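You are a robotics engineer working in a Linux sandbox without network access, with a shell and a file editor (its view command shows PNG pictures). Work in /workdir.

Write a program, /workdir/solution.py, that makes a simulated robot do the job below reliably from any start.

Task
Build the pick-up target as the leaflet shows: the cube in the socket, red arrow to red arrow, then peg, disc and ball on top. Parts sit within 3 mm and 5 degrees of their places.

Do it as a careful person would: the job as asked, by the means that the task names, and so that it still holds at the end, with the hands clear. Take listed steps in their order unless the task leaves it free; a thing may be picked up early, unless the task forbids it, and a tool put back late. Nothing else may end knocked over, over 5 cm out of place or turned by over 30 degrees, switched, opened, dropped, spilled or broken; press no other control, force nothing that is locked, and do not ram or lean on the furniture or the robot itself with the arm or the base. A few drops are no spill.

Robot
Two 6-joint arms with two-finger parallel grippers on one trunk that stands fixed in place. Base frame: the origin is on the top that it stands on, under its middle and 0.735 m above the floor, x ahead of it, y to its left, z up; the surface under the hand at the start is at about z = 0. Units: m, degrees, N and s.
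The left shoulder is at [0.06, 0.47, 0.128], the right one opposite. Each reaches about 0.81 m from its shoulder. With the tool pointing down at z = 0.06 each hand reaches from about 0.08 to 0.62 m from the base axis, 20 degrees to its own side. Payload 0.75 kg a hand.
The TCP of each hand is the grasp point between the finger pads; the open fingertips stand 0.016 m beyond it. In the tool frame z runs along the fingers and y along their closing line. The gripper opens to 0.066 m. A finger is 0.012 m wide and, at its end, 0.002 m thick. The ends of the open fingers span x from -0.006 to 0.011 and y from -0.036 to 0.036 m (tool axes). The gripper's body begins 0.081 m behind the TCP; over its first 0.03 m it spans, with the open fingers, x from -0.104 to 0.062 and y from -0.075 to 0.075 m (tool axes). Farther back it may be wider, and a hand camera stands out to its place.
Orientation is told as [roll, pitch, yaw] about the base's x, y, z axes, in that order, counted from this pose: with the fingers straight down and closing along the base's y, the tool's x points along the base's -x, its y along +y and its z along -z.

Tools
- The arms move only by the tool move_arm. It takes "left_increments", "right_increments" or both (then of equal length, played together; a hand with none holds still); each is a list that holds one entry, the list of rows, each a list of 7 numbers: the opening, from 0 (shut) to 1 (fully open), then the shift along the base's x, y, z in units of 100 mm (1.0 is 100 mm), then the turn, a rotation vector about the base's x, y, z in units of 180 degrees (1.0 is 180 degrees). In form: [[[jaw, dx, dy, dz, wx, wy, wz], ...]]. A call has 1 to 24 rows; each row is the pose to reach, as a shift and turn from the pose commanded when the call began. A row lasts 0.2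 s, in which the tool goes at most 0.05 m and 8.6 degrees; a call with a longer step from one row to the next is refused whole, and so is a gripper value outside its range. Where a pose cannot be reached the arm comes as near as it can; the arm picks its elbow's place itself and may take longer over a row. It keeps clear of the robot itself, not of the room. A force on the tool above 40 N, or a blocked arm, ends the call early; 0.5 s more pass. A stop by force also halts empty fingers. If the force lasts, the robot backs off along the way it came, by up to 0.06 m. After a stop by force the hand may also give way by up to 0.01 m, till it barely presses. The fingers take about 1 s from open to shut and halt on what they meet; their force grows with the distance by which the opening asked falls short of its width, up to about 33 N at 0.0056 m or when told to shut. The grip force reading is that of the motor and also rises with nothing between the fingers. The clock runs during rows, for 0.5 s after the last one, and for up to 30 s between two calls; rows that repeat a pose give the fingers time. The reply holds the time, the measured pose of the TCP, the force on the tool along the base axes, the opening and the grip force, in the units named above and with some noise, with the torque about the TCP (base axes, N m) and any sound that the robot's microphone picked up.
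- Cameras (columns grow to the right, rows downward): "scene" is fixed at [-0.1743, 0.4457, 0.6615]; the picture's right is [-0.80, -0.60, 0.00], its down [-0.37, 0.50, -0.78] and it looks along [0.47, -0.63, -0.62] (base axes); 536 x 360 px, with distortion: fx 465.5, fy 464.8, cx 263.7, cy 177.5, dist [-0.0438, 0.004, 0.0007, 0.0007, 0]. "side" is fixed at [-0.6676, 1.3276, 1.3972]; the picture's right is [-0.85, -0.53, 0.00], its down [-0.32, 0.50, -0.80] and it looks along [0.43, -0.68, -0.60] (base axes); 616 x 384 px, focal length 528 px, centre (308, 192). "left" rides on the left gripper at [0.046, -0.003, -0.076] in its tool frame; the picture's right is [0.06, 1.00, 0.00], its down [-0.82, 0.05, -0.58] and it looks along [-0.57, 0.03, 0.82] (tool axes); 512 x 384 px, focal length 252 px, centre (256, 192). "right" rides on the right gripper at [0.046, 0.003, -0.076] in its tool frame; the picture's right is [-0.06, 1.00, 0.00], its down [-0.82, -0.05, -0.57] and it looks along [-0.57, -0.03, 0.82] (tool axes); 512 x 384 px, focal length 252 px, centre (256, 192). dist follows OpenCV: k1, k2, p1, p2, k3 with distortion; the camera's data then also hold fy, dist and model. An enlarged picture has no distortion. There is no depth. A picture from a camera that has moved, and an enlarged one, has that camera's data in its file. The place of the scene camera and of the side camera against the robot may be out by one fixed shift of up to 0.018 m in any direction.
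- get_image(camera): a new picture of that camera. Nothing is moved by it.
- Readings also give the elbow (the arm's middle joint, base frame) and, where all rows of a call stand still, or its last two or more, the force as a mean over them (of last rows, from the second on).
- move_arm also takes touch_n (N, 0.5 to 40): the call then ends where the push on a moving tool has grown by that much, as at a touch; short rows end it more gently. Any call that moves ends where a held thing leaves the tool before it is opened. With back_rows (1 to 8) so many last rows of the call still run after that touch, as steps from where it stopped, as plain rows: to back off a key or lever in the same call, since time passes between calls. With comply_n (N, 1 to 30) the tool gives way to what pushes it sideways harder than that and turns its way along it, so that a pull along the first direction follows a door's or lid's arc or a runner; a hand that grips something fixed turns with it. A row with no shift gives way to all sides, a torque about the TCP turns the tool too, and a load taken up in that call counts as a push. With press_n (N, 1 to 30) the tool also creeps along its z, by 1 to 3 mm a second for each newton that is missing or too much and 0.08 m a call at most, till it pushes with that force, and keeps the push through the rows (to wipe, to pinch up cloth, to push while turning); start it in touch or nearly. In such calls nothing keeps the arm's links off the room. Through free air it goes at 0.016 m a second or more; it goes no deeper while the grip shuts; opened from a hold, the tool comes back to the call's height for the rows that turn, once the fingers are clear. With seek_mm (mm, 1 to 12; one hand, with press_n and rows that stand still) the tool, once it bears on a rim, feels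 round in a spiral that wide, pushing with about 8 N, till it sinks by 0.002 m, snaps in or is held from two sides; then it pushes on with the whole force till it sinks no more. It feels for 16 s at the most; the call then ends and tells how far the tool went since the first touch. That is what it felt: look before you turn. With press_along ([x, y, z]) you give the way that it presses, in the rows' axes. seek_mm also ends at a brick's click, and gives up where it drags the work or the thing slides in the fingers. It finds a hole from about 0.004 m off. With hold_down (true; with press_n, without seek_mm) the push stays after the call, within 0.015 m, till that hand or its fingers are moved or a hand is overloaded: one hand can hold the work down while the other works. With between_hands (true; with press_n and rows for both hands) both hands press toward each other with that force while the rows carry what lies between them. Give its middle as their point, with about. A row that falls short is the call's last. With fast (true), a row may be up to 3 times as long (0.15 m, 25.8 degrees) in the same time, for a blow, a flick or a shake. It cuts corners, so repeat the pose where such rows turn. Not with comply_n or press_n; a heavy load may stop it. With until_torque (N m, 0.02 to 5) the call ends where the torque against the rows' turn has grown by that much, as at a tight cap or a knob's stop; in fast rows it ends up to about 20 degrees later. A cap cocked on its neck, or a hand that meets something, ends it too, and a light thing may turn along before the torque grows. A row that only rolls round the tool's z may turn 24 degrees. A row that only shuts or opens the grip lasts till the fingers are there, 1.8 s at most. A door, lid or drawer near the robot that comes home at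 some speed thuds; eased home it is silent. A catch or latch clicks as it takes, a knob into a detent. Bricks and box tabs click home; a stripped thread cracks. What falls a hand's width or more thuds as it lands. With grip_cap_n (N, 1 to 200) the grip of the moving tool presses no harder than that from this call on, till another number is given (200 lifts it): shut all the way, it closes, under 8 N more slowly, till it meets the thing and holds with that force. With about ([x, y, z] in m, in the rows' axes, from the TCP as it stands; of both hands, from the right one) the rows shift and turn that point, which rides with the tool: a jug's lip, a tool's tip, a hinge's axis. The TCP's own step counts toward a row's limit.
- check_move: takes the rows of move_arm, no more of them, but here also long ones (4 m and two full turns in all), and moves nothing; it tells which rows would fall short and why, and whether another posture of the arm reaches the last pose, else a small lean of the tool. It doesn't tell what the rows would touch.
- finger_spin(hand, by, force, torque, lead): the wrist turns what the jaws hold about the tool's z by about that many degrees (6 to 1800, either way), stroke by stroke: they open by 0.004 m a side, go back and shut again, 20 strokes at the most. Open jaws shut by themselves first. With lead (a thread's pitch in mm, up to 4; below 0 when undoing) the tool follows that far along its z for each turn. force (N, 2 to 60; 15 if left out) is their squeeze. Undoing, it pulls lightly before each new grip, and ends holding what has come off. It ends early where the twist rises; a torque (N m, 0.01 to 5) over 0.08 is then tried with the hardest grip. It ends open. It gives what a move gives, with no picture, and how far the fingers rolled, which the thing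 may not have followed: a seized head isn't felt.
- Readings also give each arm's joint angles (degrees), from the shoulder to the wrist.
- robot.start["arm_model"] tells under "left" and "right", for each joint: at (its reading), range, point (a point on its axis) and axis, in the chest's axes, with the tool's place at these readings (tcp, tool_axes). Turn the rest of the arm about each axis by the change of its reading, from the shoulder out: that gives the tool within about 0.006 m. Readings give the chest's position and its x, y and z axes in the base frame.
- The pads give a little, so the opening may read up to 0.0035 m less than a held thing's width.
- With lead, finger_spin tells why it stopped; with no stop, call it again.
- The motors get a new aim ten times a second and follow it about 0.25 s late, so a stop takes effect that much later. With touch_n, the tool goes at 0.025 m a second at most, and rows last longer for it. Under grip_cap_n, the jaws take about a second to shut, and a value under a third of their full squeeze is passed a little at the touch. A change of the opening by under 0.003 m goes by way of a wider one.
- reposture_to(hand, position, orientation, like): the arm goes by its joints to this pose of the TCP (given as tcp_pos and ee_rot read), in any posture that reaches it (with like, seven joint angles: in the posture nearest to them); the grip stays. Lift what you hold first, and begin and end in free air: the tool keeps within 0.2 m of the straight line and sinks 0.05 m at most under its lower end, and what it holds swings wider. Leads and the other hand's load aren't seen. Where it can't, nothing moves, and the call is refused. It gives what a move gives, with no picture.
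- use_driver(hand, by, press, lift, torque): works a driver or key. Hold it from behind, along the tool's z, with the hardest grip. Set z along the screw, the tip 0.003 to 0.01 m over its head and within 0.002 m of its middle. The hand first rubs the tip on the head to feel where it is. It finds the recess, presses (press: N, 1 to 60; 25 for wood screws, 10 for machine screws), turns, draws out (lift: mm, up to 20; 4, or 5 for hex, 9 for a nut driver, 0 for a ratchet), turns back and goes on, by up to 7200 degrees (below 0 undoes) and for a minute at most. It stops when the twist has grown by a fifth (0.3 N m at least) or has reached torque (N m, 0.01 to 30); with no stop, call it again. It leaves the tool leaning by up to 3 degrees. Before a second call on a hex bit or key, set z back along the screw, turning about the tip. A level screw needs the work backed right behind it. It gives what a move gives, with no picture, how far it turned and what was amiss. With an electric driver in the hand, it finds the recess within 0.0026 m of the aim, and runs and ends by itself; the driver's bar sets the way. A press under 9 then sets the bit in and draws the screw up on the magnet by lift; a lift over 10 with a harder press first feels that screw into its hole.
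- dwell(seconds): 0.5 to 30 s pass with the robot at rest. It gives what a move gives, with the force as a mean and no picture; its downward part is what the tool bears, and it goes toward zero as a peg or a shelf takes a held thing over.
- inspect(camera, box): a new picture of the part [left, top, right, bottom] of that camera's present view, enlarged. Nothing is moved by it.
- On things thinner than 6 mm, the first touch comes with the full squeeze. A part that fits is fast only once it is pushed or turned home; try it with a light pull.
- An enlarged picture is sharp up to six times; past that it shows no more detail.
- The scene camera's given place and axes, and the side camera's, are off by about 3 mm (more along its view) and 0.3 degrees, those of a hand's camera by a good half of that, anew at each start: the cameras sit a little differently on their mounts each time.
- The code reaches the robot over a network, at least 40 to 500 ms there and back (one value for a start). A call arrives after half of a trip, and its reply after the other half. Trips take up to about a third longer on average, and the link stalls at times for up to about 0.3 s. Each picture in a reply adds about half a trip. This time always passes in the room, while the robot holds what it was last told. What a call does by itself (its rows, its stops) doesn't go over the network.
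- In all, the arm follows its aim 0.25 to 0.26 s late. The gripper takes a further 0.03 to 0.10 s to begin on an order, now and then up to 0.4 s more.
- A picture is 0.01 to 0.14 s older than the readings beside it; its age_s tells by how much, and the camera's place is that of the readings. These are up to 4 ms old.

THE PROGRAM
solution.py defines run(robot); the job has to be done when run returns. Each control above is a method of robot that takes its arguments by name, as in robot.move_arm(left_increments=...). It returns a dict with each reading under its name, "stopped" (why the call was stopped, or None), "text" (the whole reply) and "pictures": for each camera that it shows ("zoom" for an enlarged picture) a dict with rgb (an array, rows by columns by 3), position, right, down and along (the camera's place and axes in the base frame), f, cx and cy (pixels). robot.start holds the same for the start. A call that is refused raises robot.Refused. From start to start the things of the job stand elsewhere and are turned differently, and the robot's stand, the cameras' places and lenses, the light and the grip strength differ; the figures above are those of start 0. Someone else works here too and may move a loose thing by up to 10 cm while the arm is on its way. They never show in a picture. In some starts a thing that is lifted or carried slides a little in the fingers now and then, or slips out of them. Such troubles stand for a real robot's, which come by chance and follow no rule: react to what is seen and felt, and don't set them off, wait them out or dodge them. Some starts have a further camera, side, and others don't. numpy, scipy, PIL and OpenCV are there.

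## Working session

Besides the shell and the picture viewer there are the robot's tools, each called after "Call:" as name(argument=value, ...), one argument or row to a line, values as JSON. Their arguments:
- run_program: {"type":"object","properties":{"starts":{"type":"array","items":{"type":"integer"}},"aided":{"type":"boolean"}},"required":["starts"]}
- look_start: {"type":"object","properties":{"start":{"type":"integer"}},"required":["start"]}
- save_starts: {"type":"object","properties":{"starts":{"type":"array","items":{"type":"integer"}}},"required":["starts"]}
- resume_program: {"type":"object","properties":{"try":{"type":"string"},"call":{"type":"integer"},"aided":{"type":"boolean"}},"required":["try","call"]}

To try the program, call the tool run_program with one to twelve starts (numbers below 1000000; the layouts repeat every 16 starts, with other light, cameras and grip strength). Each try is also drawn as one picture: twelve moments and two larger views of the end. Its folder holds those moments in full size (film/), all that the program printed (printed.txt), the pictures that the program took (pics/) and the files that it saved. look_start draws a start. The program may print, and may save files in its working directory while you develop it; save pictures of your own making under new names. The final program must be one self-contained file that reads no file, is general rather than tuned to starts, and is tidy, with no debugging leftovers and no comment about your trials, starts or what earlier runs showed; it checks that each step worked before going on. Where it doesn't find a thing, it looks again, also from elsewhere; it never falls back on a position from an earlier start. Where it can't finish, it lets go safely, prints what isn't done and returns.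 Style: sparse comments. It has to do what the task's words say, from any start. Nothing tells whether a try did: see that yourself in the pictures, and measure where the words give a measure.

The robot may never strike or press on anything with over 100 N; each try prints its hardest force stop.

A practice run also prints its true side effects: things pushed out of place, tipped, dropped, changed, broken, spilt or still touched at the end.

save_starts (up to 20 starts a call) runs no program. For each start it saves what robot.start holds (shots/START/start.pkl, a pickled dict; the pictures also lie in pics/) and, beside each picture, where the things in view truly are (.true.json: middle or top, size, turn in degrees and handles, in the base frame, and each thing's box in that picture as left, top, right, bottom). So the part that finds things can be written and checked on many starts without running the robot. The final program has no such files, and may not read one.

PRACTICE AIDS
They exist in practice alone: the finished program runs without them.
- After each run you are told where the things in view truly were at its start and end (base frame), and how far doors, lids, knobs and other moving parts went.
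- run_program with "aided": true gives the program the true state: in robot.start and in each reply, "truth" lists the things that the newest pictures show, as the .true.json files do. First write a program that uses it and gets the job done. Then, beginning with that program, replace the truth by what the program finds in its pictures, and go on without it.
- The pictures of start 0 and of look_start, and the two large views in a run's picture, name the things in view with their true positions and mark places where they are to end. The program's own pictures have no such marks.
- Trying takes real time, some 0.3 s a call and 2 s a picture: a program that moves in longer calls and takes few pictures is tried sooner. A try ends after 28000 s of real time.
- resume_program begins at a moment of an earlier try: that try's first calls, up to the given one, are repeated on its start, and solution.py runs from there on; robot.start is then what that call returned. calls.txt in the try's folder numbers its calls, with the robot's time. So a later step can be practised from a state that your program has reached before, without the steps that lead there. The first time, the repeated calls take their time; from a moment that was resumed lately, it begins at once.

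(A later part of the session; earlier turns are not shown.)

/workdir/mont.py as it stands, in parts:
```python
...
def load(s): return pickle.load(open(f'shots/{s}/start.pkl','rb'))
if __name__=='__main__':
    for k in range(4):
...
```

View /workdir/v/m0.png

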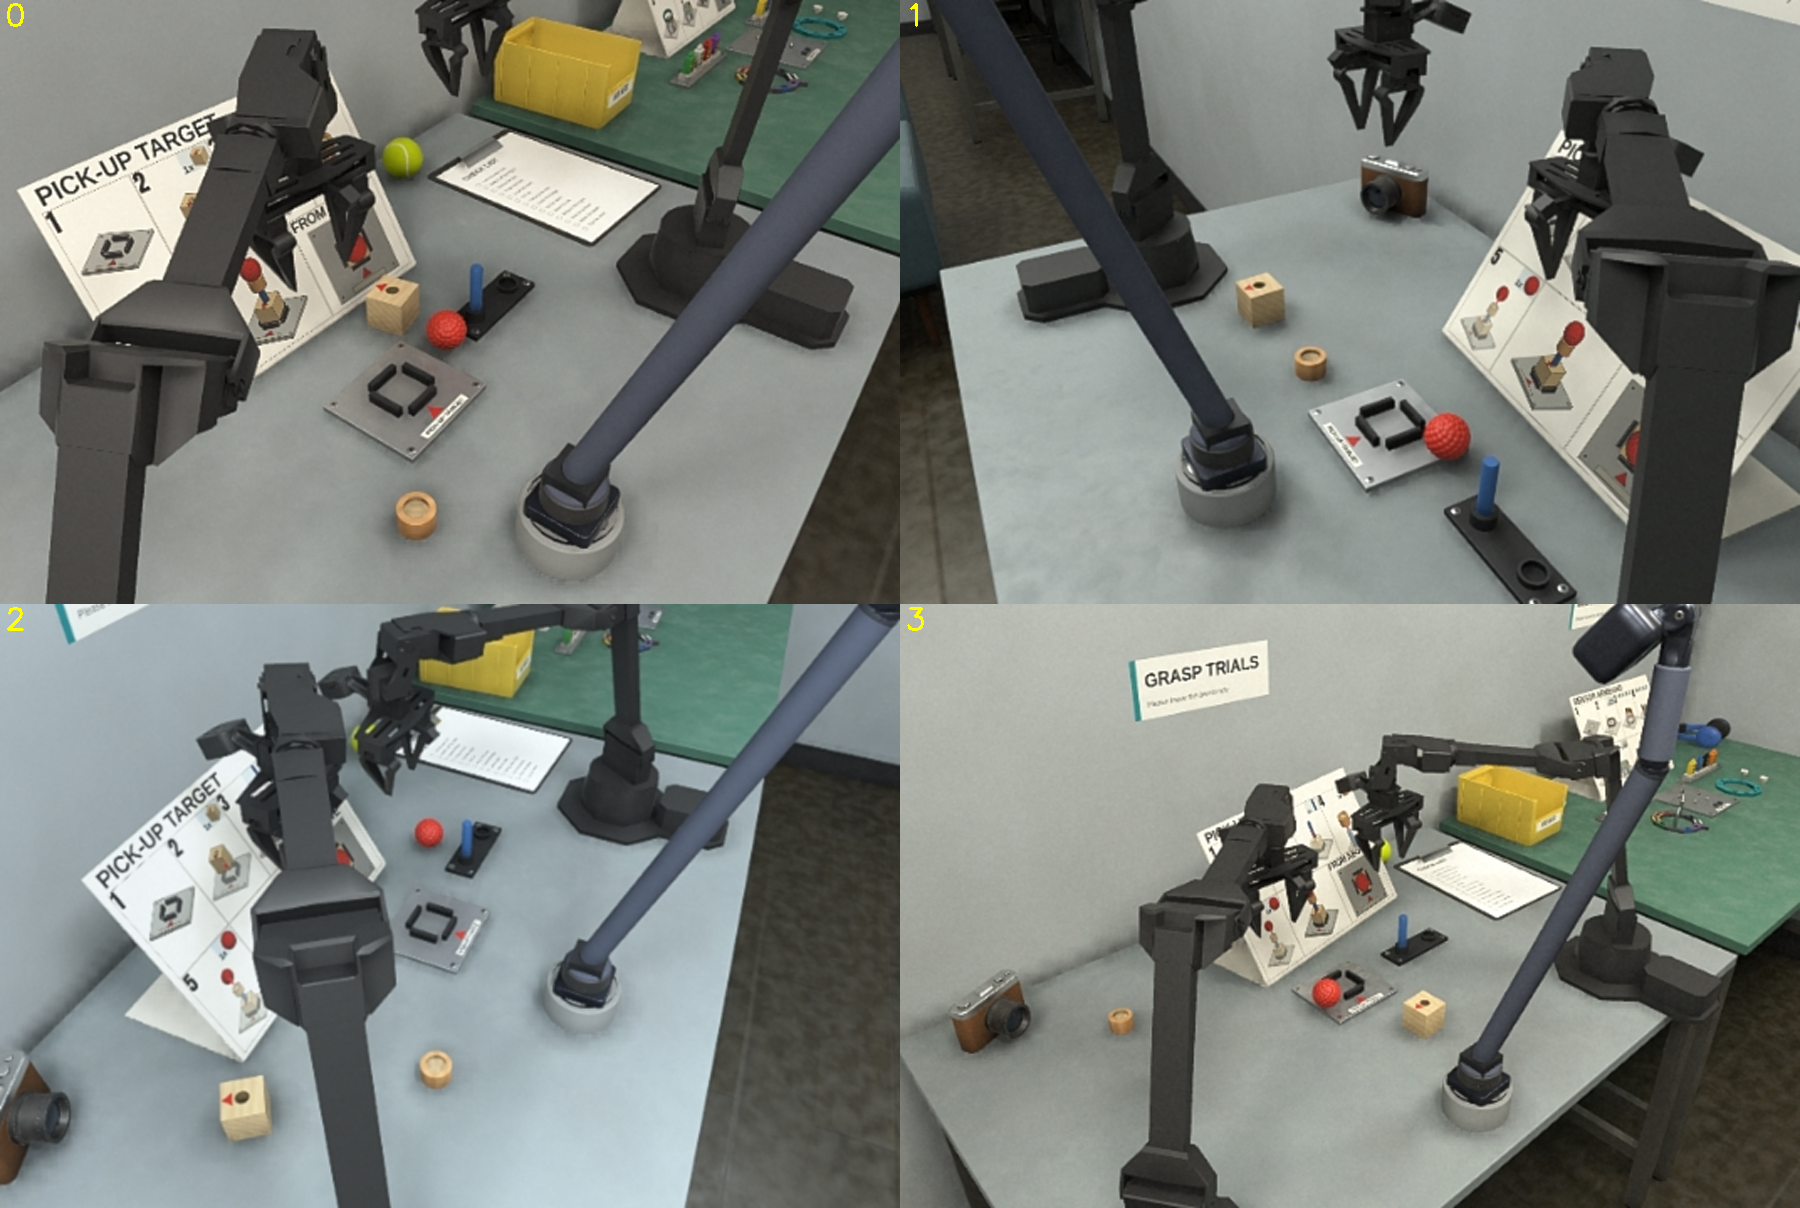

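View /workdir/v/m1.png

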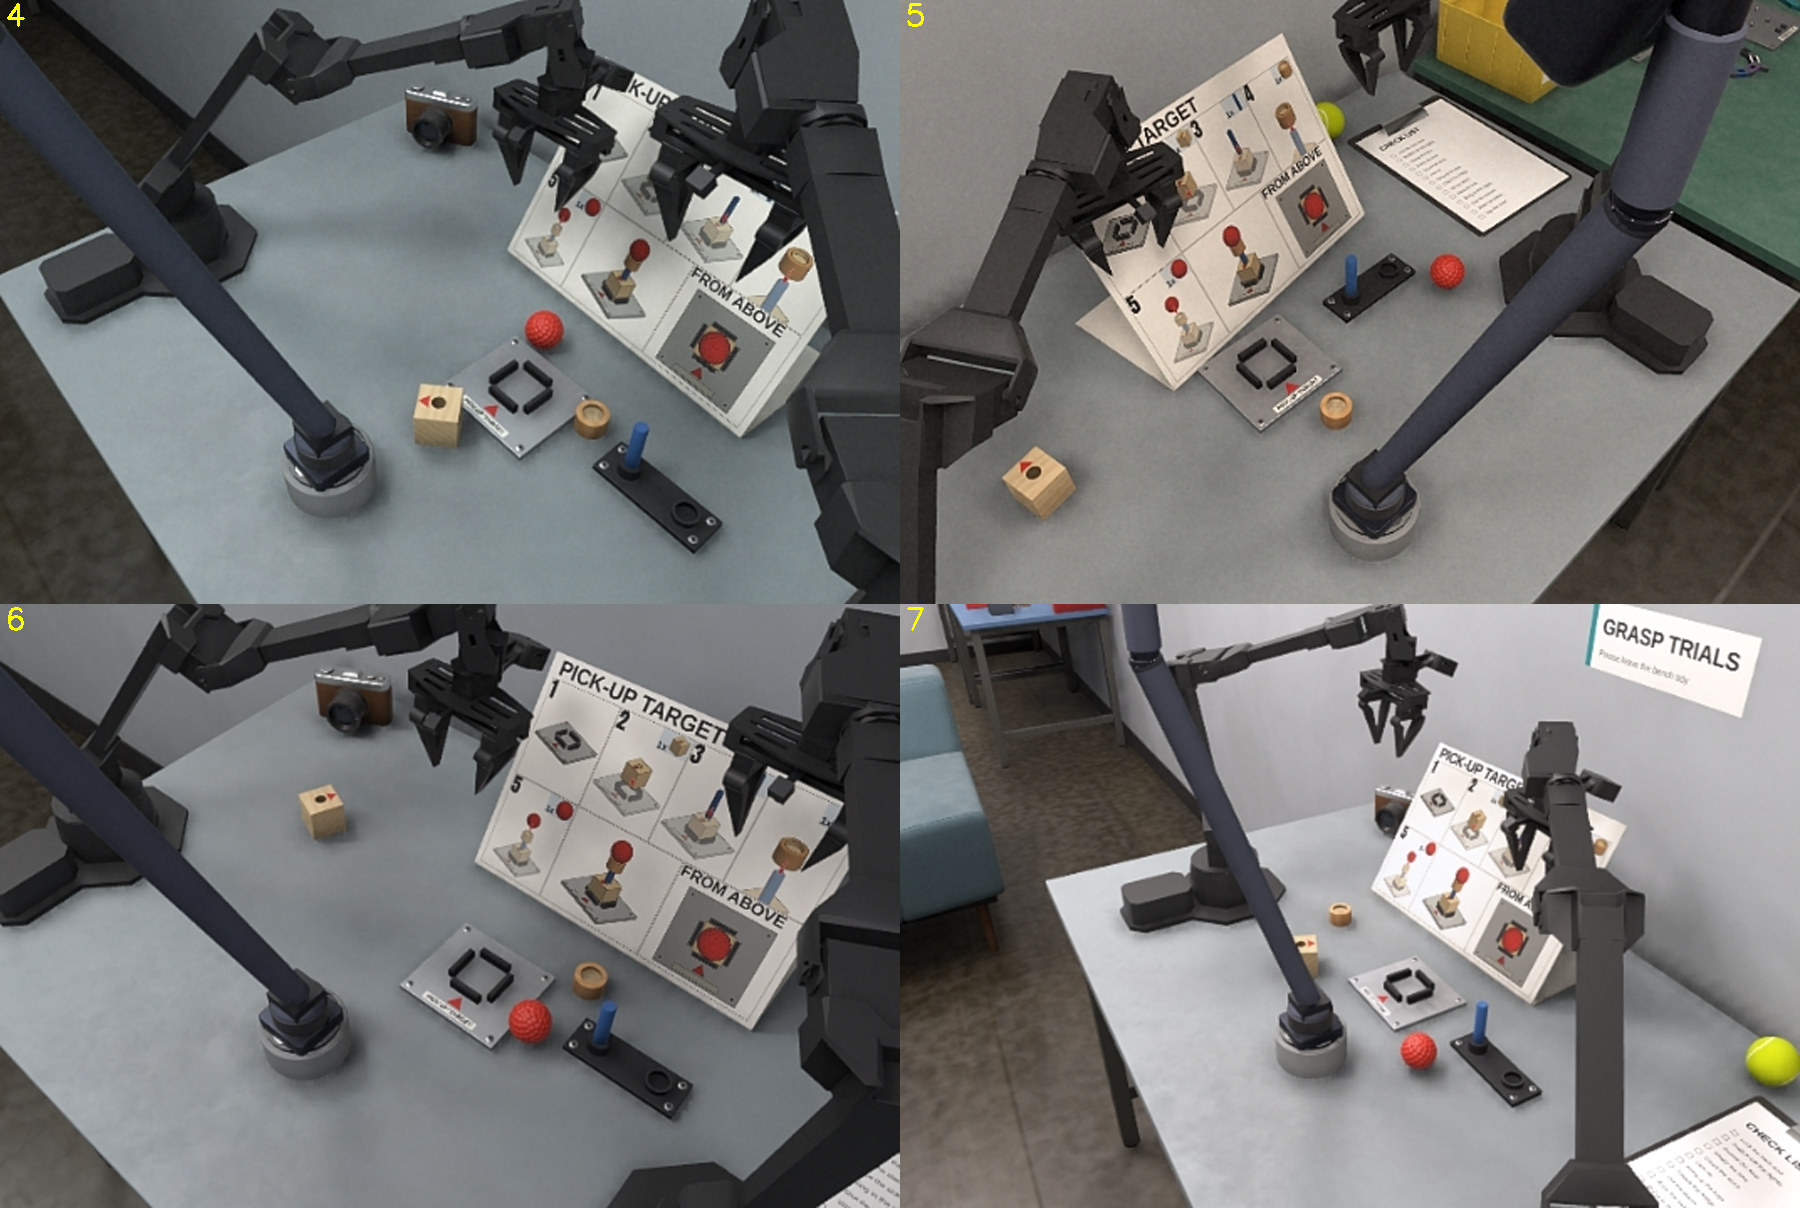

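View /workdir/v/m2.png

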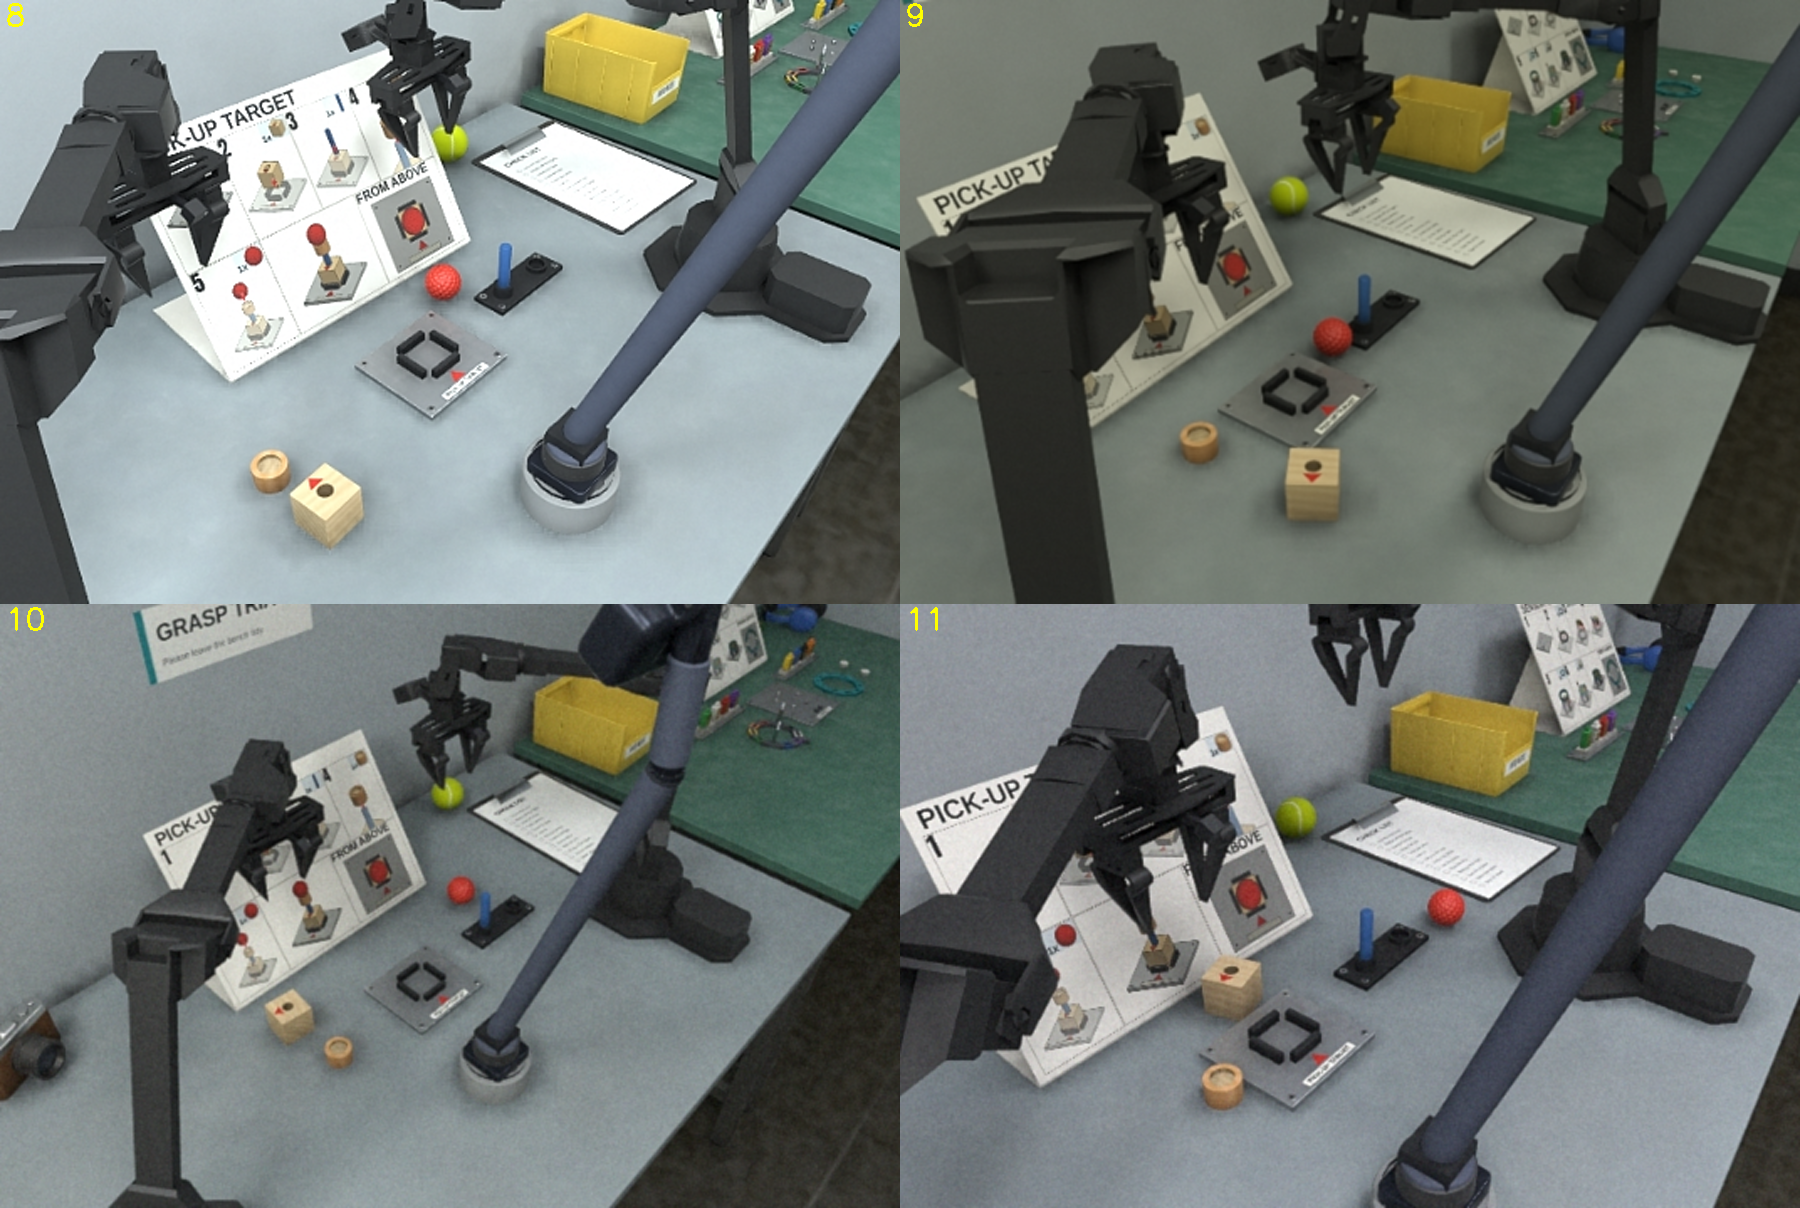

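View /workdir/v/m3.png

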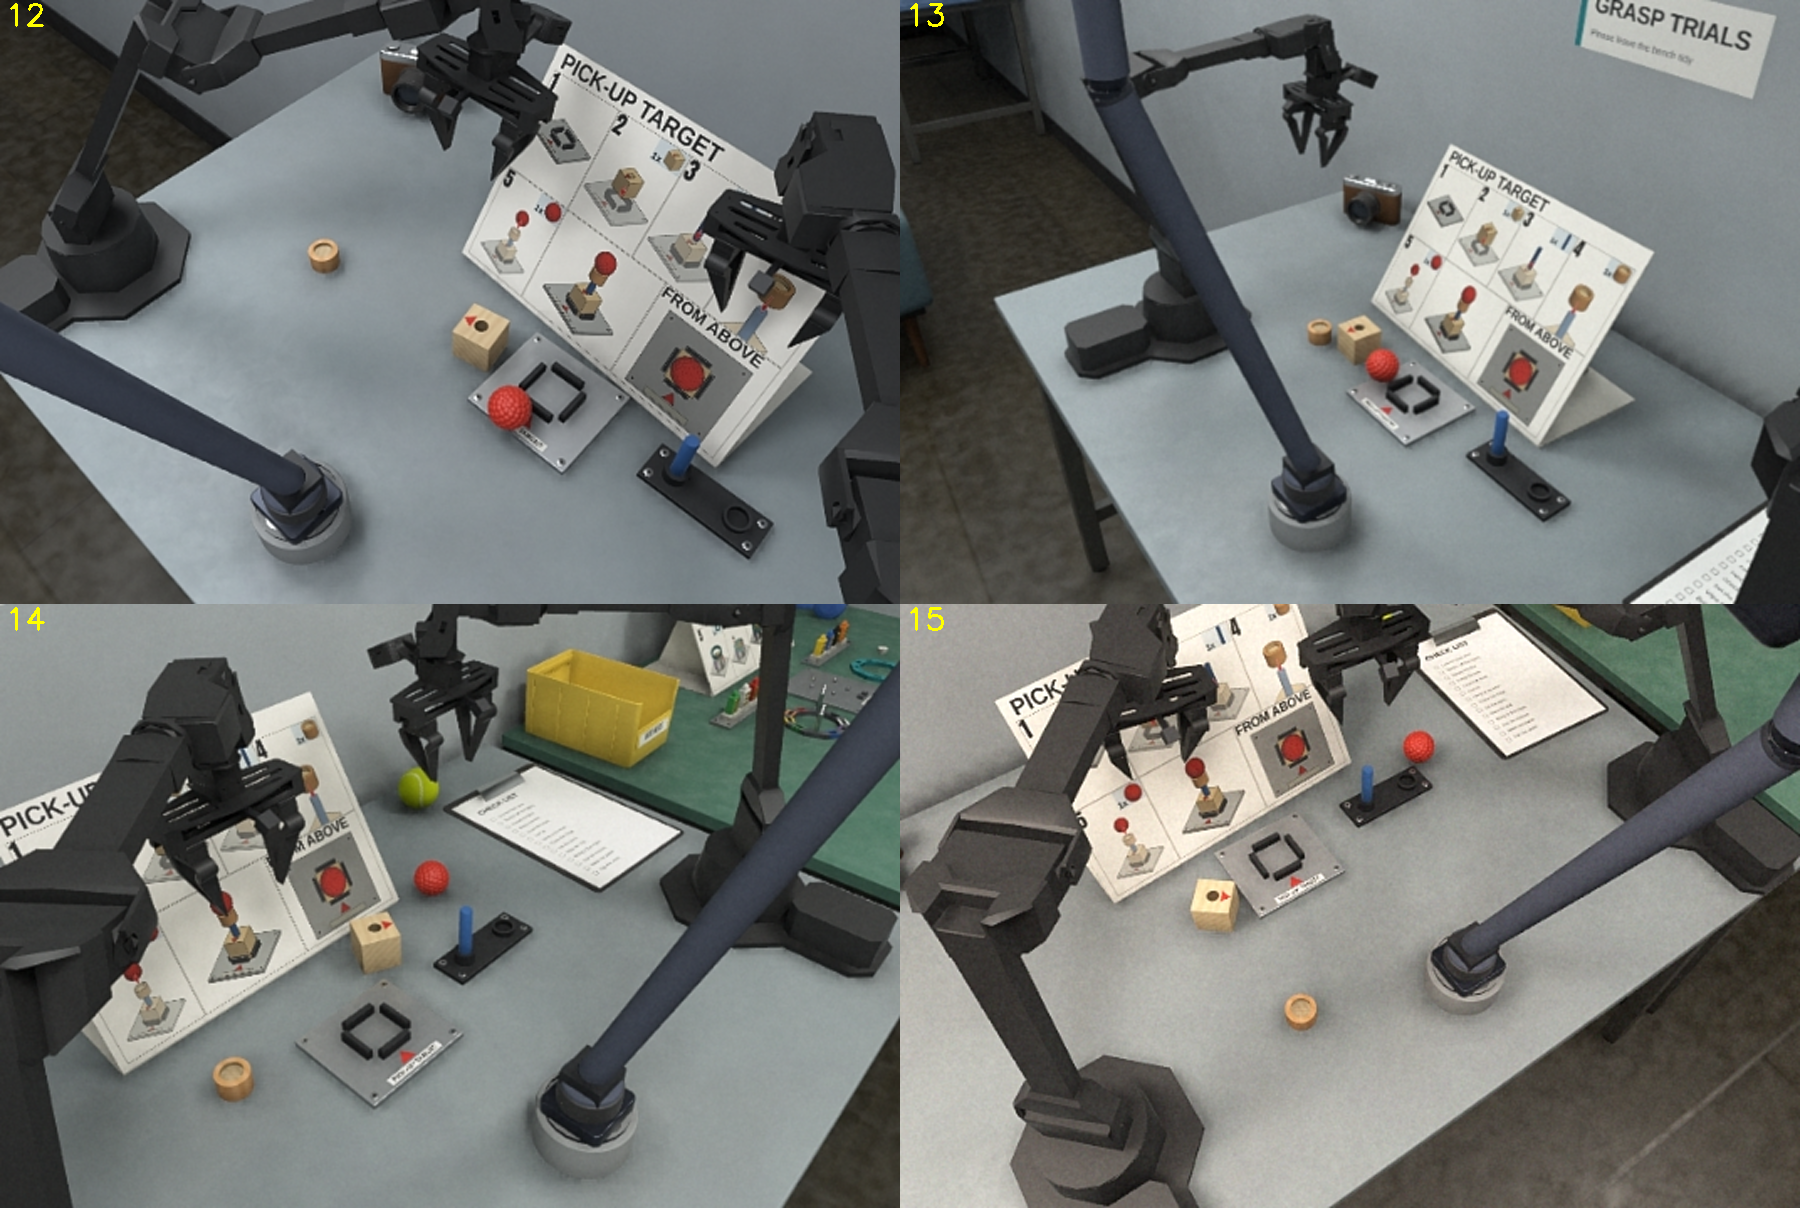

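```bash
cd /workdir; cat > solution.py <<'E'
import numpy as np, pickle, time, os, sys
from scipy.spatial.transform import Rotation as Rot
def run(robot):
    print(os.getcwd(), sys.version, [a for a in dir(robot) if not a.startswith('_')])
    s=robot.start
    print(s.get('truth'))
    L=[]
    r=robot.inspect(camera='scene',box=[275,80,455,270]); L.append(r)
    print(r['text']); print({k:(v if k!='rgb' else v.shape) for k,v in r['pictures']['zoom'].items()})
    r=robot.inspect(camera='scene',box=[230,175,350,270]); L.append(r)
    r=robot.inspect(camera='scene',box=[275,160,365,225]); L.append(r)
    r=robot.inspect(camera='scene',box=[340,130,430,195]); L.append(r)
    rows=[[1,-0.1*(i+1)/8*12/1,-0.2*(i+1),0,0,0,0] for i in range(8)]
    t=time.time()
    r=robot.move_arm(left_increments=[rows]); L.append(r)
    print(time.time()-t); print(r['text']); print(r.keys()); print(r['pictures'].keys())
    r=robot.get_image(camera='left'); L.append(r); print(r['text']); print(r.keys())
    r=robot.inspect(camera='left',box=[128,0,384,192]); L.append(r);print({k:(v if k!='rgb' else v.shape) for k,v in r['pictures']['zoom'].items()})
    r=robot.check_move(left_increments=[[[1,0,0,-2,0,0,0],[1,0,-8,-2,0,0,0]]]); print(r)
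    r=robot.dwell(seconds=0.5); print(r['text'])
    pickle.dump(L,open('log.pkl','wb'))
E
```

```text
(no output)
```

Call:
run_program(
  starts=[13],
  aided=true,
)

```text
start 13: the program ran to its end; ended at 5 s after 9 calls; force stops 0; side effects: none; picture: runs/003_start13/film.png
truly, at the start (base frame, m): drilled cube middle [0.251, 0.241, 0.025], turned -94.0 degrees; round peg middle [0.255, -0.062, 0.048], turned 90.0 degrees; cup disc middle [0.221, 0.308, 0.013], turned -93.0 degrees; hard ball middle [0.235, 0.16, 0.033], turned -4.0 degrees; clipboard middle [0.365, -0.42, 0.009], turned -93.0 degrees; tennis ball middle [0.565, -0.3, 0.033], turned -90.0 degrees; camera middle [0.535, 0.6, 0.044], turned -65.0 degrees; leaflet middle [0.433, 0.127, 0.133], turned -94.0 degrees
truly, at the end (base frame, m): drilled cube middle [0.251, 0.241, 0.025], turned -94.0 degrees; round peg middle [0.255, -0.062, 0.048], turned 90.0 degrees; cup disc middle [0.221, 0.308, 0.013], turned -93.0 degrees; hard ball middle [0.235, 0.16, 0.033], turned -4.0 degrees; clipboard middle [0.365, -0.42, 0.009], turned -93.0 degrees; tennis ball middle [0.565, -0.3, 0.033], turned -90.0 degrees; leaflet middle [0.433, 0.127, 0.133], turned -94.0 degrees
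he tool's z of", 'chest position', 'chest axes', 'truth', 'pictures'])
dict_keys([])
taken
dict_keys(['stopped', 'text', 'taken', 'truth', 'pictures'])
{'position': array([0.165 , 0.3129, 0.3239]), 'right': array([-0.0579,  0.9982,  0.0172]), 'down': array([0.8218, 0.0379, 0.5685]), 'along': array([ 0.5669,  0.0471, -0.8225]), 'f': 503.9, 'cx': 256.0, 'cy': 384.0, 'age_s': 0.081, 'rgb': (384, 512, 3)}
{'stopped': None, 'text': 'left hand would fall short: row 2 (row 2: the arm is stretched; short by 0.381 m and 0.0 degrees; no clear posture reaches the last pose from here)', 'left hand would fall short': 'row 2 (row 2: the arm is stretched; short by 0.381 m and 0.0 degrees; no clear posture reaches the last pose from here)', 'truth': [{'name': 'drilled cube', 'centre': [0.251, 0.241, 0.025], 'size': [0.05, 0.05, 0.05], 'yaw': -94.0, 'tilt': 0, 'foot_top_z': [0.0, 0.05]}, {'name': 'round peg', 'centre': [0.255, -0.062, 0.048], 'size': [0.016, 0.016, 0.08], 'yaw': 90.0, 'tilt': 0, 'foot_top_z': [0.008, 0.088]}, {'name': 'cup disc', 'centre': [0.221, 0.308, 0.013], 'size': [0.039, 0.039, 0.026], 'yaw': -93.0, 'tilt': 0, 'foot_top_z': [0.0, 0.026]}, {'name': 'hard ball', 'centre': [0.235, 0.16, 0.033], 'size': [0.05, 0.05, 0.05], 'yaw': -4.0, 'tilt': 0, 'foot_top_z': [0.008, 0.058]}, {'name': 'clipboard', 'centre': [0.365, -0.42, 0.009], 'size': [0.228, 0.32, 0.018], 'yaw': -93.0, 'tilt': 0, 'foot_top_z': [0.0, 0.018]}, {'name': 'tennis ball', 'centre': [0.565, -0.3, 0.033], 'size': [0.066, 0.066, 0.066], 'yaw': -90.0, 'tilt': 0, 'foot_top_z': [0.0, 0.066]}, {'name': 'leaflet', 'centre': [0.433, 0.127, 0.133], 'size': [0.42, 0.193, 0.265], 'yaw': -94.0, 'tilt': 0, 'foot_top_z': [0.0, 0.265]}], 'pictures': {}}
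time_s: 4.8
left_tcp_pos: [0.2098, 0.3173, 0.2476]
left_ee_rot: [0.9, 0.4, 0.0]
left_wrist_force: [0.6, -0.1, -2.9]
left_mean force: [0.22, 0.32, -2.76]
left_torque: [-0.13, -0.15, -0.03]
left_gripper_width: 0.0659
left_finger_force: 0.1
left_joint angles: [45.8, -26.7, 0.0, 112.0, -0.3, 95.7, 45.8]
left_elbow: [0.0031, 0.529, 0.4231]
right_tcp_pos: [0.3957, -0.4692, 0.2038]
right_ee_rot: [0.1, 0.7, -0.1]
right_wrist_force: [0.5, -0.4, 0.9]
right_mean force: [1.14, -0.16, 0.96]
right_torque: [0.1, 0.17, -0.03]
right_gripper_width: 0.0659
right_finger_force: 0.2
right_joint angles: [0.1, -3.8, 0.0, 99.1, 0.1, 85.4, 0.1]
right_elbow: [0.1, -0.47, 0.431]
chest position: [-0.0002, 0.0001, 0.128]
chest axes: [[1.0, 0.0, 0.0], [0.0, 1.0, 0.0], [0.0, 0.0, 1.0]]
```

```bash
cd /workdir; ls -R runs/003_start13 | head -50; cat runs/003_start13/calls.txt; cut -c1-900 runs/003_start13/printed.txt | head -50
```

```text
runs/003_start13:
calls.txt
film
film.png
log.pkl
pics
printed.txt
solution.py

runs/003_start13/film:
00_0s.png
01_0s.png
02_0s.png
03_0s.png
04_0s.png
05_0s.png
06_5s.png
07_5s.png
08_5s.png
09_5s.png
10_5s.png
11_5s.png

runs/003_start13/pics:
000_left.json
000_left.png
000_right.json
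000_right.png
000_scene.json
000_scene.png
000_side.json
000_side.png
001_zoom.json
001_zoom.png
002_zoom.json
002_zoom.png
003_zoom.json
003_zoom.png
004_zoom.json
004_zoom.png
006_left.json
006_left.png
007_zoom.json
007_zoom.png
1 0.1 s inspect
2 0.3 s inspect
3 0.6 s inspect
4 0.8 s inspect
5 3.1 s move_arm
6 3.3 s get_image
7 3.5 s inspect
8 3.7 s check_move
9 4.8 s dwell
/workdir/runs/003_start13 3.13.15 (main, Aug  5 2026, 12:25:43) [GCC 15.3.0] ['Refused', 'start']
[{'name': 'drilled cube', 'centre': [0.251, 0.241, 0.025], 'size': [0.05, 0.05, 0.05], 'yaw': -94.0, 'tilt': 0, 'foot_top_z': [0.0, 0.05]}, {'name': 'round peg', 'centre': [0.255, -0.062, 0.048], 'size': [0.016, 0.016, 0.08], 'yaw': 90.0, 'tilt': 0, 'foot_top_z': [0.008, 0.088]}, {'name': 'cup disc', 'centre': [0.221, 0.308, 0.013], 'size': [0.039, 0.039, 0.026], 'yaw': -93.0, 'tilt': 0, 'foot_top_z': [0.0, 0.026]}, {'name': 'hard ball', 'centre': [0.235, 0.16, 0.033], 'size': [0.05, 0.05, 0.05], 'yaw': -4.0, 'tilt': 0, 'foot_top_z': [0.008, 0.058]}, {'name': 'clipboard', 'centre': [0.365, -0.42, 0.009], 'size': [0.228, 0.32, 0.018], 'yaw': -93.0, 'tilt': 0, 'foot_top_z': [0.0, 0.018]}, {'name': 'tennis ball', 'centre': [0.565, -0.3, 0.033], 'size': [0.066, 0.066, 0.066], 'yaw': -90.0, 'tilt': 0, 'foot_top_z': [0.0, 0.066]}, {'name': 'camera', 'centre': [0.535, 0.6, 0.044], 'size': [0.12
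1.86 times; it has an f, cx and cy of its own
{'position': array([-0.3462, -0.5497,  0.7521]), 'right': array([ 0.8152, -0.5791,  0.    ]), 'down': array([-0.3154, -0.4439, -0.8387]), 'along': array([ 0.4857,  0.6838, -0.5445]), 'f': 866.7, 'cx': 77.7, 'cy': 183.4, 'age_s': 0.093, 'rgb': (357, 536, 3)}
0.7938182353973389
time_s: 3.1
left_tcp_pos: [0.2098, 0.3173, 0.2474]
left_ee_rot: [0.9, 0.5, 0.0]
left_wrist_force: [0.1, 1.3, -3.7]
left_torque: [-0.14, -0.22, -0.06]
left_gripper_width: 0.0659
left_finger_force: 0.0
left_joint angles: [45.8, -26.7, 0.0, 112.0, -0.3, 95.7, 45.7]
left_elbow: [0.0031, 0.529, 0.4231]
right_tcp_pos: [0.3957, -0.4693, 0.2038]
right_ee_rot: [0.1, 0.7, -0.1]
right_wrist_force: [1.4, -0.2, 0.6]
right_torque: [0.07, 0.18, 0.03]
right_gripper_width: 0.0659
right_finger_force: 0.1
right_joint angles: [0.1, -3.8, 0.0, 99.1, 0.1, 85.4, 0.1]
right_elbow: [0.1, -0.47, 0.431]
left joints allow a turn about the tool's z of: [220.0, -130.0]
chest position: [-0.0002, 0.0001, 0.128]
chest axes: [[1.0, 0.0, 0.0], [0.0, 1.0, 0.0], [0.0, 0.0, 1.0]]
dict_keys(['stopped', 'text', 'time_s', 'left_tcp_pos', 'left_ee_rot', 'left_wrist_force', 'left_torque', 'left_gripper_width', 'left_finger_force', 'left_joint angles', 'left_elbow', 'right_tcp_pos', 'right_ee_rot', 'right_wrist_force', 'right_torque', 'right_gripper_width', 'right_finger_force', 'right_joint angles', 'right_elbow', "left joints allow a turn about the tool's z of", 'chest position', 'chest axes', 'truth', 'pictures'])
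dict_keys([])
taken
dict_keys(['stopped', 'text', 'taken', 'truth', 'pictures'])
{'position': array([0.165 , 0.3129, 0.3239]), 'right': array([-0.0579,  0.9982,  0.0172]), 'down': array([0.8218, 0.0379, 0.5685]), 'along': array([ 0.5669,  0.0471, -0.8225]), 'f': 503.9, 'cx': 256.0, 'cy': 384.0, 'age_s': 0.081, 'rgb': (384, 512, 3)}
{'stopped': None, 'text': 'left hand would fall short: row 2 (row 2: the arm is stretched; short by 0.381 m and 0.0 degrees; no clear posture reaches the last pose from here)', 'left hand would fall short': 'row 2 (row 2: the arm is stretched; short by 0.381 m and 0.0 degrees; no clear posture reaches the last pose from here)', 'truth': [{'name': 'drilled cube', 'centre': [0.251, 0.241, 0.025], 'size': [0.05, 0.05, 0.05], 'yaw': -94.0, 'tilt': 0, 'foot_top_z': [0.0, 0.05]}, {'name': 'round peg', 'centre': [0.255, -0.062, 0.048], 'size': [0.016, 0.016, 0.08], 'yaw': 90.0, 'tilt': 0, 'foot_top_z': [0.008, 0.088]}, {'name': 'cup disc', 'centre': [0.221, 0.308, 0.013], 'size': [0.039, 0.039, 0.026], 'yaw': -93.0, 'tilt': 0, 'foot_top_z': [0.0, 0.026]}, {'name': 'hard ball', 'centre': [0.235, 0.16, 0.033], 'size': [0.05, 0.05, 0.05], 'yaw': -4.0, 'tilt': 0, 'foot_top_z': [0.008, 0.058]}, {'na
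time_s: 4.8
left_tcp_pos: [0.2098, 0.3173, 0.2476]
left_ee_rot: [0.9, 0.4, 0.0]
left_wrist_force: [0.6, -0.1, -2.9]
left_mean force: [0.22, 0.32, -2.76]
left_torque: [-0.13, -0.15, -0.03]
left_gripper_width: 0.0659
left_finger_force: 0.1
left_joint angles: [45.8, -26.7, 0.0, 112.0, -0.3, 95.7, 45.8]
left_elbow: [0.0031, 0.529, 0.4231]
right_tcp_pos: [0.3957, -0.4692, 0.2038]
right_ee_rot: [0.1, 0.7, -0.1]
right_wrist_force: [0.5, -0.4, 0.9]
right_mean force: [1.14, -0.16, 0.96]
right_torque: [0.1, 0.17, -0.03]
right_gripper_width: 0.0659
right_finger_force: 0.2
right_joint angles: [0.1, -3.8, 0.0, 99.1, 0.1, 85.4, 0.1]
right_elbow: [0.1, -0.47, 0.431]
```

```bash
cd /workdir; cat > tile.py <<'E'
import cv2,sys,numpy as np
def tile(ims,cols,scale=1.0,labels=None):
    ims=[cv2.resize(i,None,fx=scale,fy=scale,interpolation=cv2.INTER_AREA if scale<1 else cv2.INTER_CUBIC) for i in ims]
    h=max(i.shape[0] for i in ims); w=max(i.shape[1] for i in ims)
    rows=-(-len(ims)//cols)
    out=np.zeros((rows*h,cols*w,3),np.uint8)
    for k,i in enumerate(ims):
        i=i.copy()
        if labels: cv2.putText(i,str(labels[k]),(3,14),0,0.5,(0,255,255),1)
        out[k//cols*h:k//cols*h+i.shape[0],k%cols*w:k%cols*w+i.shape[1]]=i
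    return out
if __name__=='__main__':
    cols=int(sys.argv[1]); sc=float(sys.argv[2]); fs=sys.argv[3:]
    cv2.imwrite('v/t.png',tile([cv2.imread(f) for f in fs],cols,sc,[f.split('/')[-1][:-4] for f in fs]))
E
python3 tile.py 3 1 runs/003_start13/pics/00[1-7]*.png
```

```text
(no output)
```

View /workdir/v/t.png

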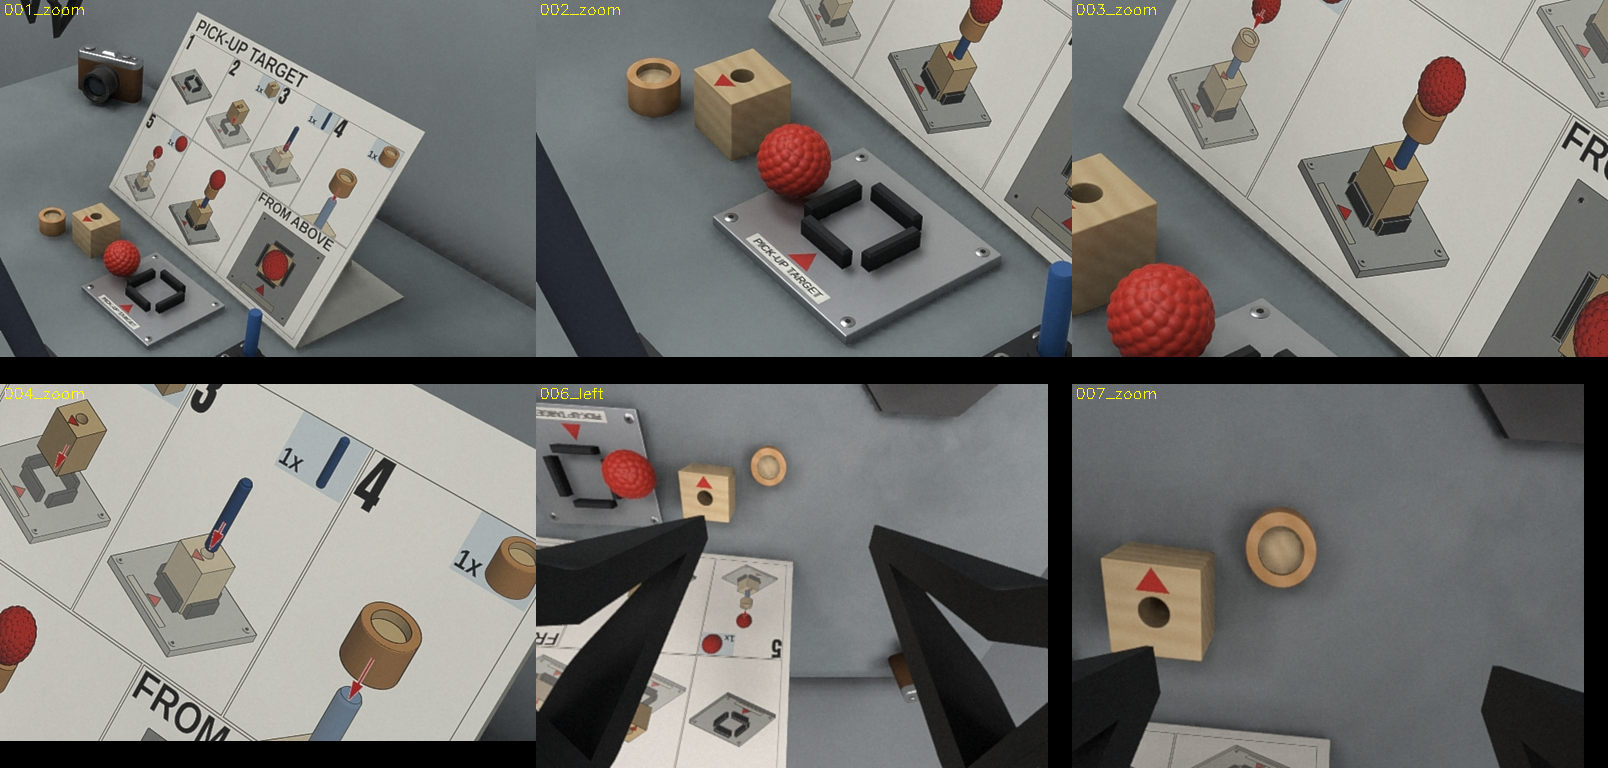

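```bash
cd /workdir; mkdir -p dev; cat > dev/kin.py <<'E'
import numpy as np, pickle, time
from scipy.spatial.transform import Rotation as Rot
DOWN = np.diag([-1.0, 1.0, -1.0])
SIGN = {'left': -1.0, 'right': 1.0}
def rv(v): return Rot.from_rotvec(v).as_matrix()
def logr(R): return Rot.from_matrix(R).as_rotvec()
def rz(a): return rv([0,0,np.radians(a)])
def ry(a): return rv([0,np.radians(a),0])
def rx(a): return rv([np.radians(a),0,0])
def rpy2R(e): return Rot.from_euler('xyz', e, degrees=True).as_matrix() @ DOWN
def tool(yaw, tilt=0.0): return rz(yaw) @ ry(-tilt) @ DOWN
def fk(side,q):
    s=SIGN[side]
    p=np.array([0.06,-0.47*s,0.128]); R=rz(s*q[0])@ry(q[1])
    P=[p.copy(),p.copy()]; A=[np.array([0,0,s]),R[:,1].copy()]
    p=p+R@[0.05955,0,0.3]; R=R@ry(q[2]); P.append(p); A.append(R[:,1].copy())
    p=p+R@[0,0,0.3]; P+= [p,p]; A.append(s*R[:,2]); R=R@rz(s*q[3]); A.append(R[:,1].copy()); R=R@ry(q[4])
    P.append(p); A.append(s*R[:,2]); R=R@rz(s*q[5])
    return p+R@[0,0,0.1997],R,np.array(P),np.array(A)
def q6(r,side):
    q=r[side+'_joint angles']; return np.array([q[0],q[1],q[3],q[4],q[5],q[6]])
class Arm:
    def __init__(s,robot,side,log):
        s.robot=robot; s.side=side; s.log=log; s.read(robot.start); s.cp=s.p.copy(); s.cR=s.R.copy(); s.jaw=1.0
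    def read(s,r):
        s.r=r; s.p=np.array(r[s.side+'_tcp_pos']); s.R=rpy2R(r[s.side+'_ee_rot'])
    def rows(s,p,R,jaw=None,step=0.04,ang=7.5,hold=0,**kw):
        if jaw is not None: s.jaw=jaw
        while True:
            d=p-s.cp; w=logr(R@s.cR.T)
            n=max(1,int(np.ceil(max(np.linalg.norm(d)/step,np.degrees(np.linalg.norm(w))/ang))))
            m=min(n,24-hold)
            rows=[[s.jaw,*(d*(i+1)/n*10),*(w*(i+1)/n/np.pi)] for i in range(m)]
            if m==n: rows+= [rows[-1]]*hold
            rows=[[float(x) for x in r] for r in rows]
            r=s.robot.move_arm(**{s.side+'_increments':[rows]},**kw)
            s.cp=s.cp+d*m/n; s.cR=rv(w*m/n)@s.cR; s.read(r)
            s.log.append(dict(kind='move',side=s.side,cp=s.cp.copy(),cR=s.cR.copy(),r=r))
            if r['stopped']: print('STOP',r['stopped']); return r
            if m==n: return r
    def snap(s,box=None,tag=''):
        r=s.robot.get_image(camera=s.side) if box is None else s.robot.inspect(camera=s.side,box=[int(b) for b in box])
        pic=list(r['pictures'].values())[0]
        s.log.append(dict(kind='pic',side=s.side,pic=pic,r=s.r,tag=tag,truth=r.get('truth'),cp=s.cp.copy(),cR=s.cR.copy()))
        return pic
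def proj(pic,X):
    d=np.atleast_2d(X)-pic['position']; z=d@pic['along']
    return np.c_[pic['cx']+pic['f']*(d@pic['right'])/z,pic['cy']+pic['f']*(d@pic['down'])/z]
E
cat > dev/e1.py <<'E'
def run(robot):
    log=[]
    T={t['name']:t for t in robot.start['truth']}
    A={s:Arm(robot,s,log) for s in SIGN}
    plate=np.array(T['round peg']['centre'])+[0,0.15,0]; plate[2]=0.008
    for s,a in A.items():
        a.rows(np.array([0.25,-0.47*SIGN[s],0.25]),tool(0))
    r=robot.get_image(camera='scene'); log.append(dict(kind='scene',pic=r['pictures']['scene'],truth=r['truth']))
    u=proj(r['pictures']['scene'],plate)[0]
    r=robot.inspect(camera='scene',box=[int(u[0]-66),int(u[1]-45),int(u[0]+66),int(u[1]+45)]); log.append(dict(kind='scene',pic=r['pictures']['zoom']))
    for s,a in A.items():
        sh=np.array([0.06,-0.47*SIGN[s]]); d=plate[:2]-sh; az=np.degrees(np.arctan2(d[1],d[0]))
        far=np.linalg.norm(d)>0.5
        t0=20 if far else 0
        for yaw,tilt,back,z in [(az,t0,0.03,0.20),(az,t0,0.03,0.13),(az,t0+15,0.06,0.14),(az,t0,0.07,0.17),(az,t0,0.0,0.14),(az-40*np.sign(az),t0,0.03,0.16),(az+40*np.sign(az),t0,0.03,0.16),(az+40*np.sign(az),t0,0.03,0.12),(az,t0,0.03,0.20)]:
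            R=rz(az)@ry(-tilt)@rz(yaw-az)@DOWN
            p=plate-back*np.array([np.cos(np.radians(az)),np.sin(np.radians(az)),0]); p[2]=z
            a.rows(p,R,hold=2)
            print(s,np.round((a.p-a.cp)*1000,1),np.round(np.degrees(logr(a.R@a.cR.T)),1),q6(a.r,s),np.round((fk(s,q6(a.r,s))[0]-a.p)*1000,1),np.round(np.degrees(logr(fk(s,q6(a.r,s))[1]@a.R.T)),1),a.r[s+'_wrist_force'])
            a.snap(tag='big')
        for ax in range(3):
            for dd in [1,1,1,1,-1,-1,-1,-1,-1,-1,1,1]:
                p0=a.p.copy(); e=np.zeros(3); e[ax]=dd*0.002
                a.rows(a.cp+e,a.cR)
                print(s,ax,dd,np.round((a.p-p0)*1000,1),np.round((a.p-a.cp)*1000,1),np.round(np.degrees(logr(a.R@a.cR.T)),1),a.r[s+'_wrist_force'])
                a.snap(tag='small')
        a.rows(np.array([0.25,-0.47*SIGN[s],0.25]),tool(0))
    pickle.dump(log,open('log.pkl','wb'))
E
cat dev/kin.py dev/e1.py > solution.py
```

```text
(no output)
```

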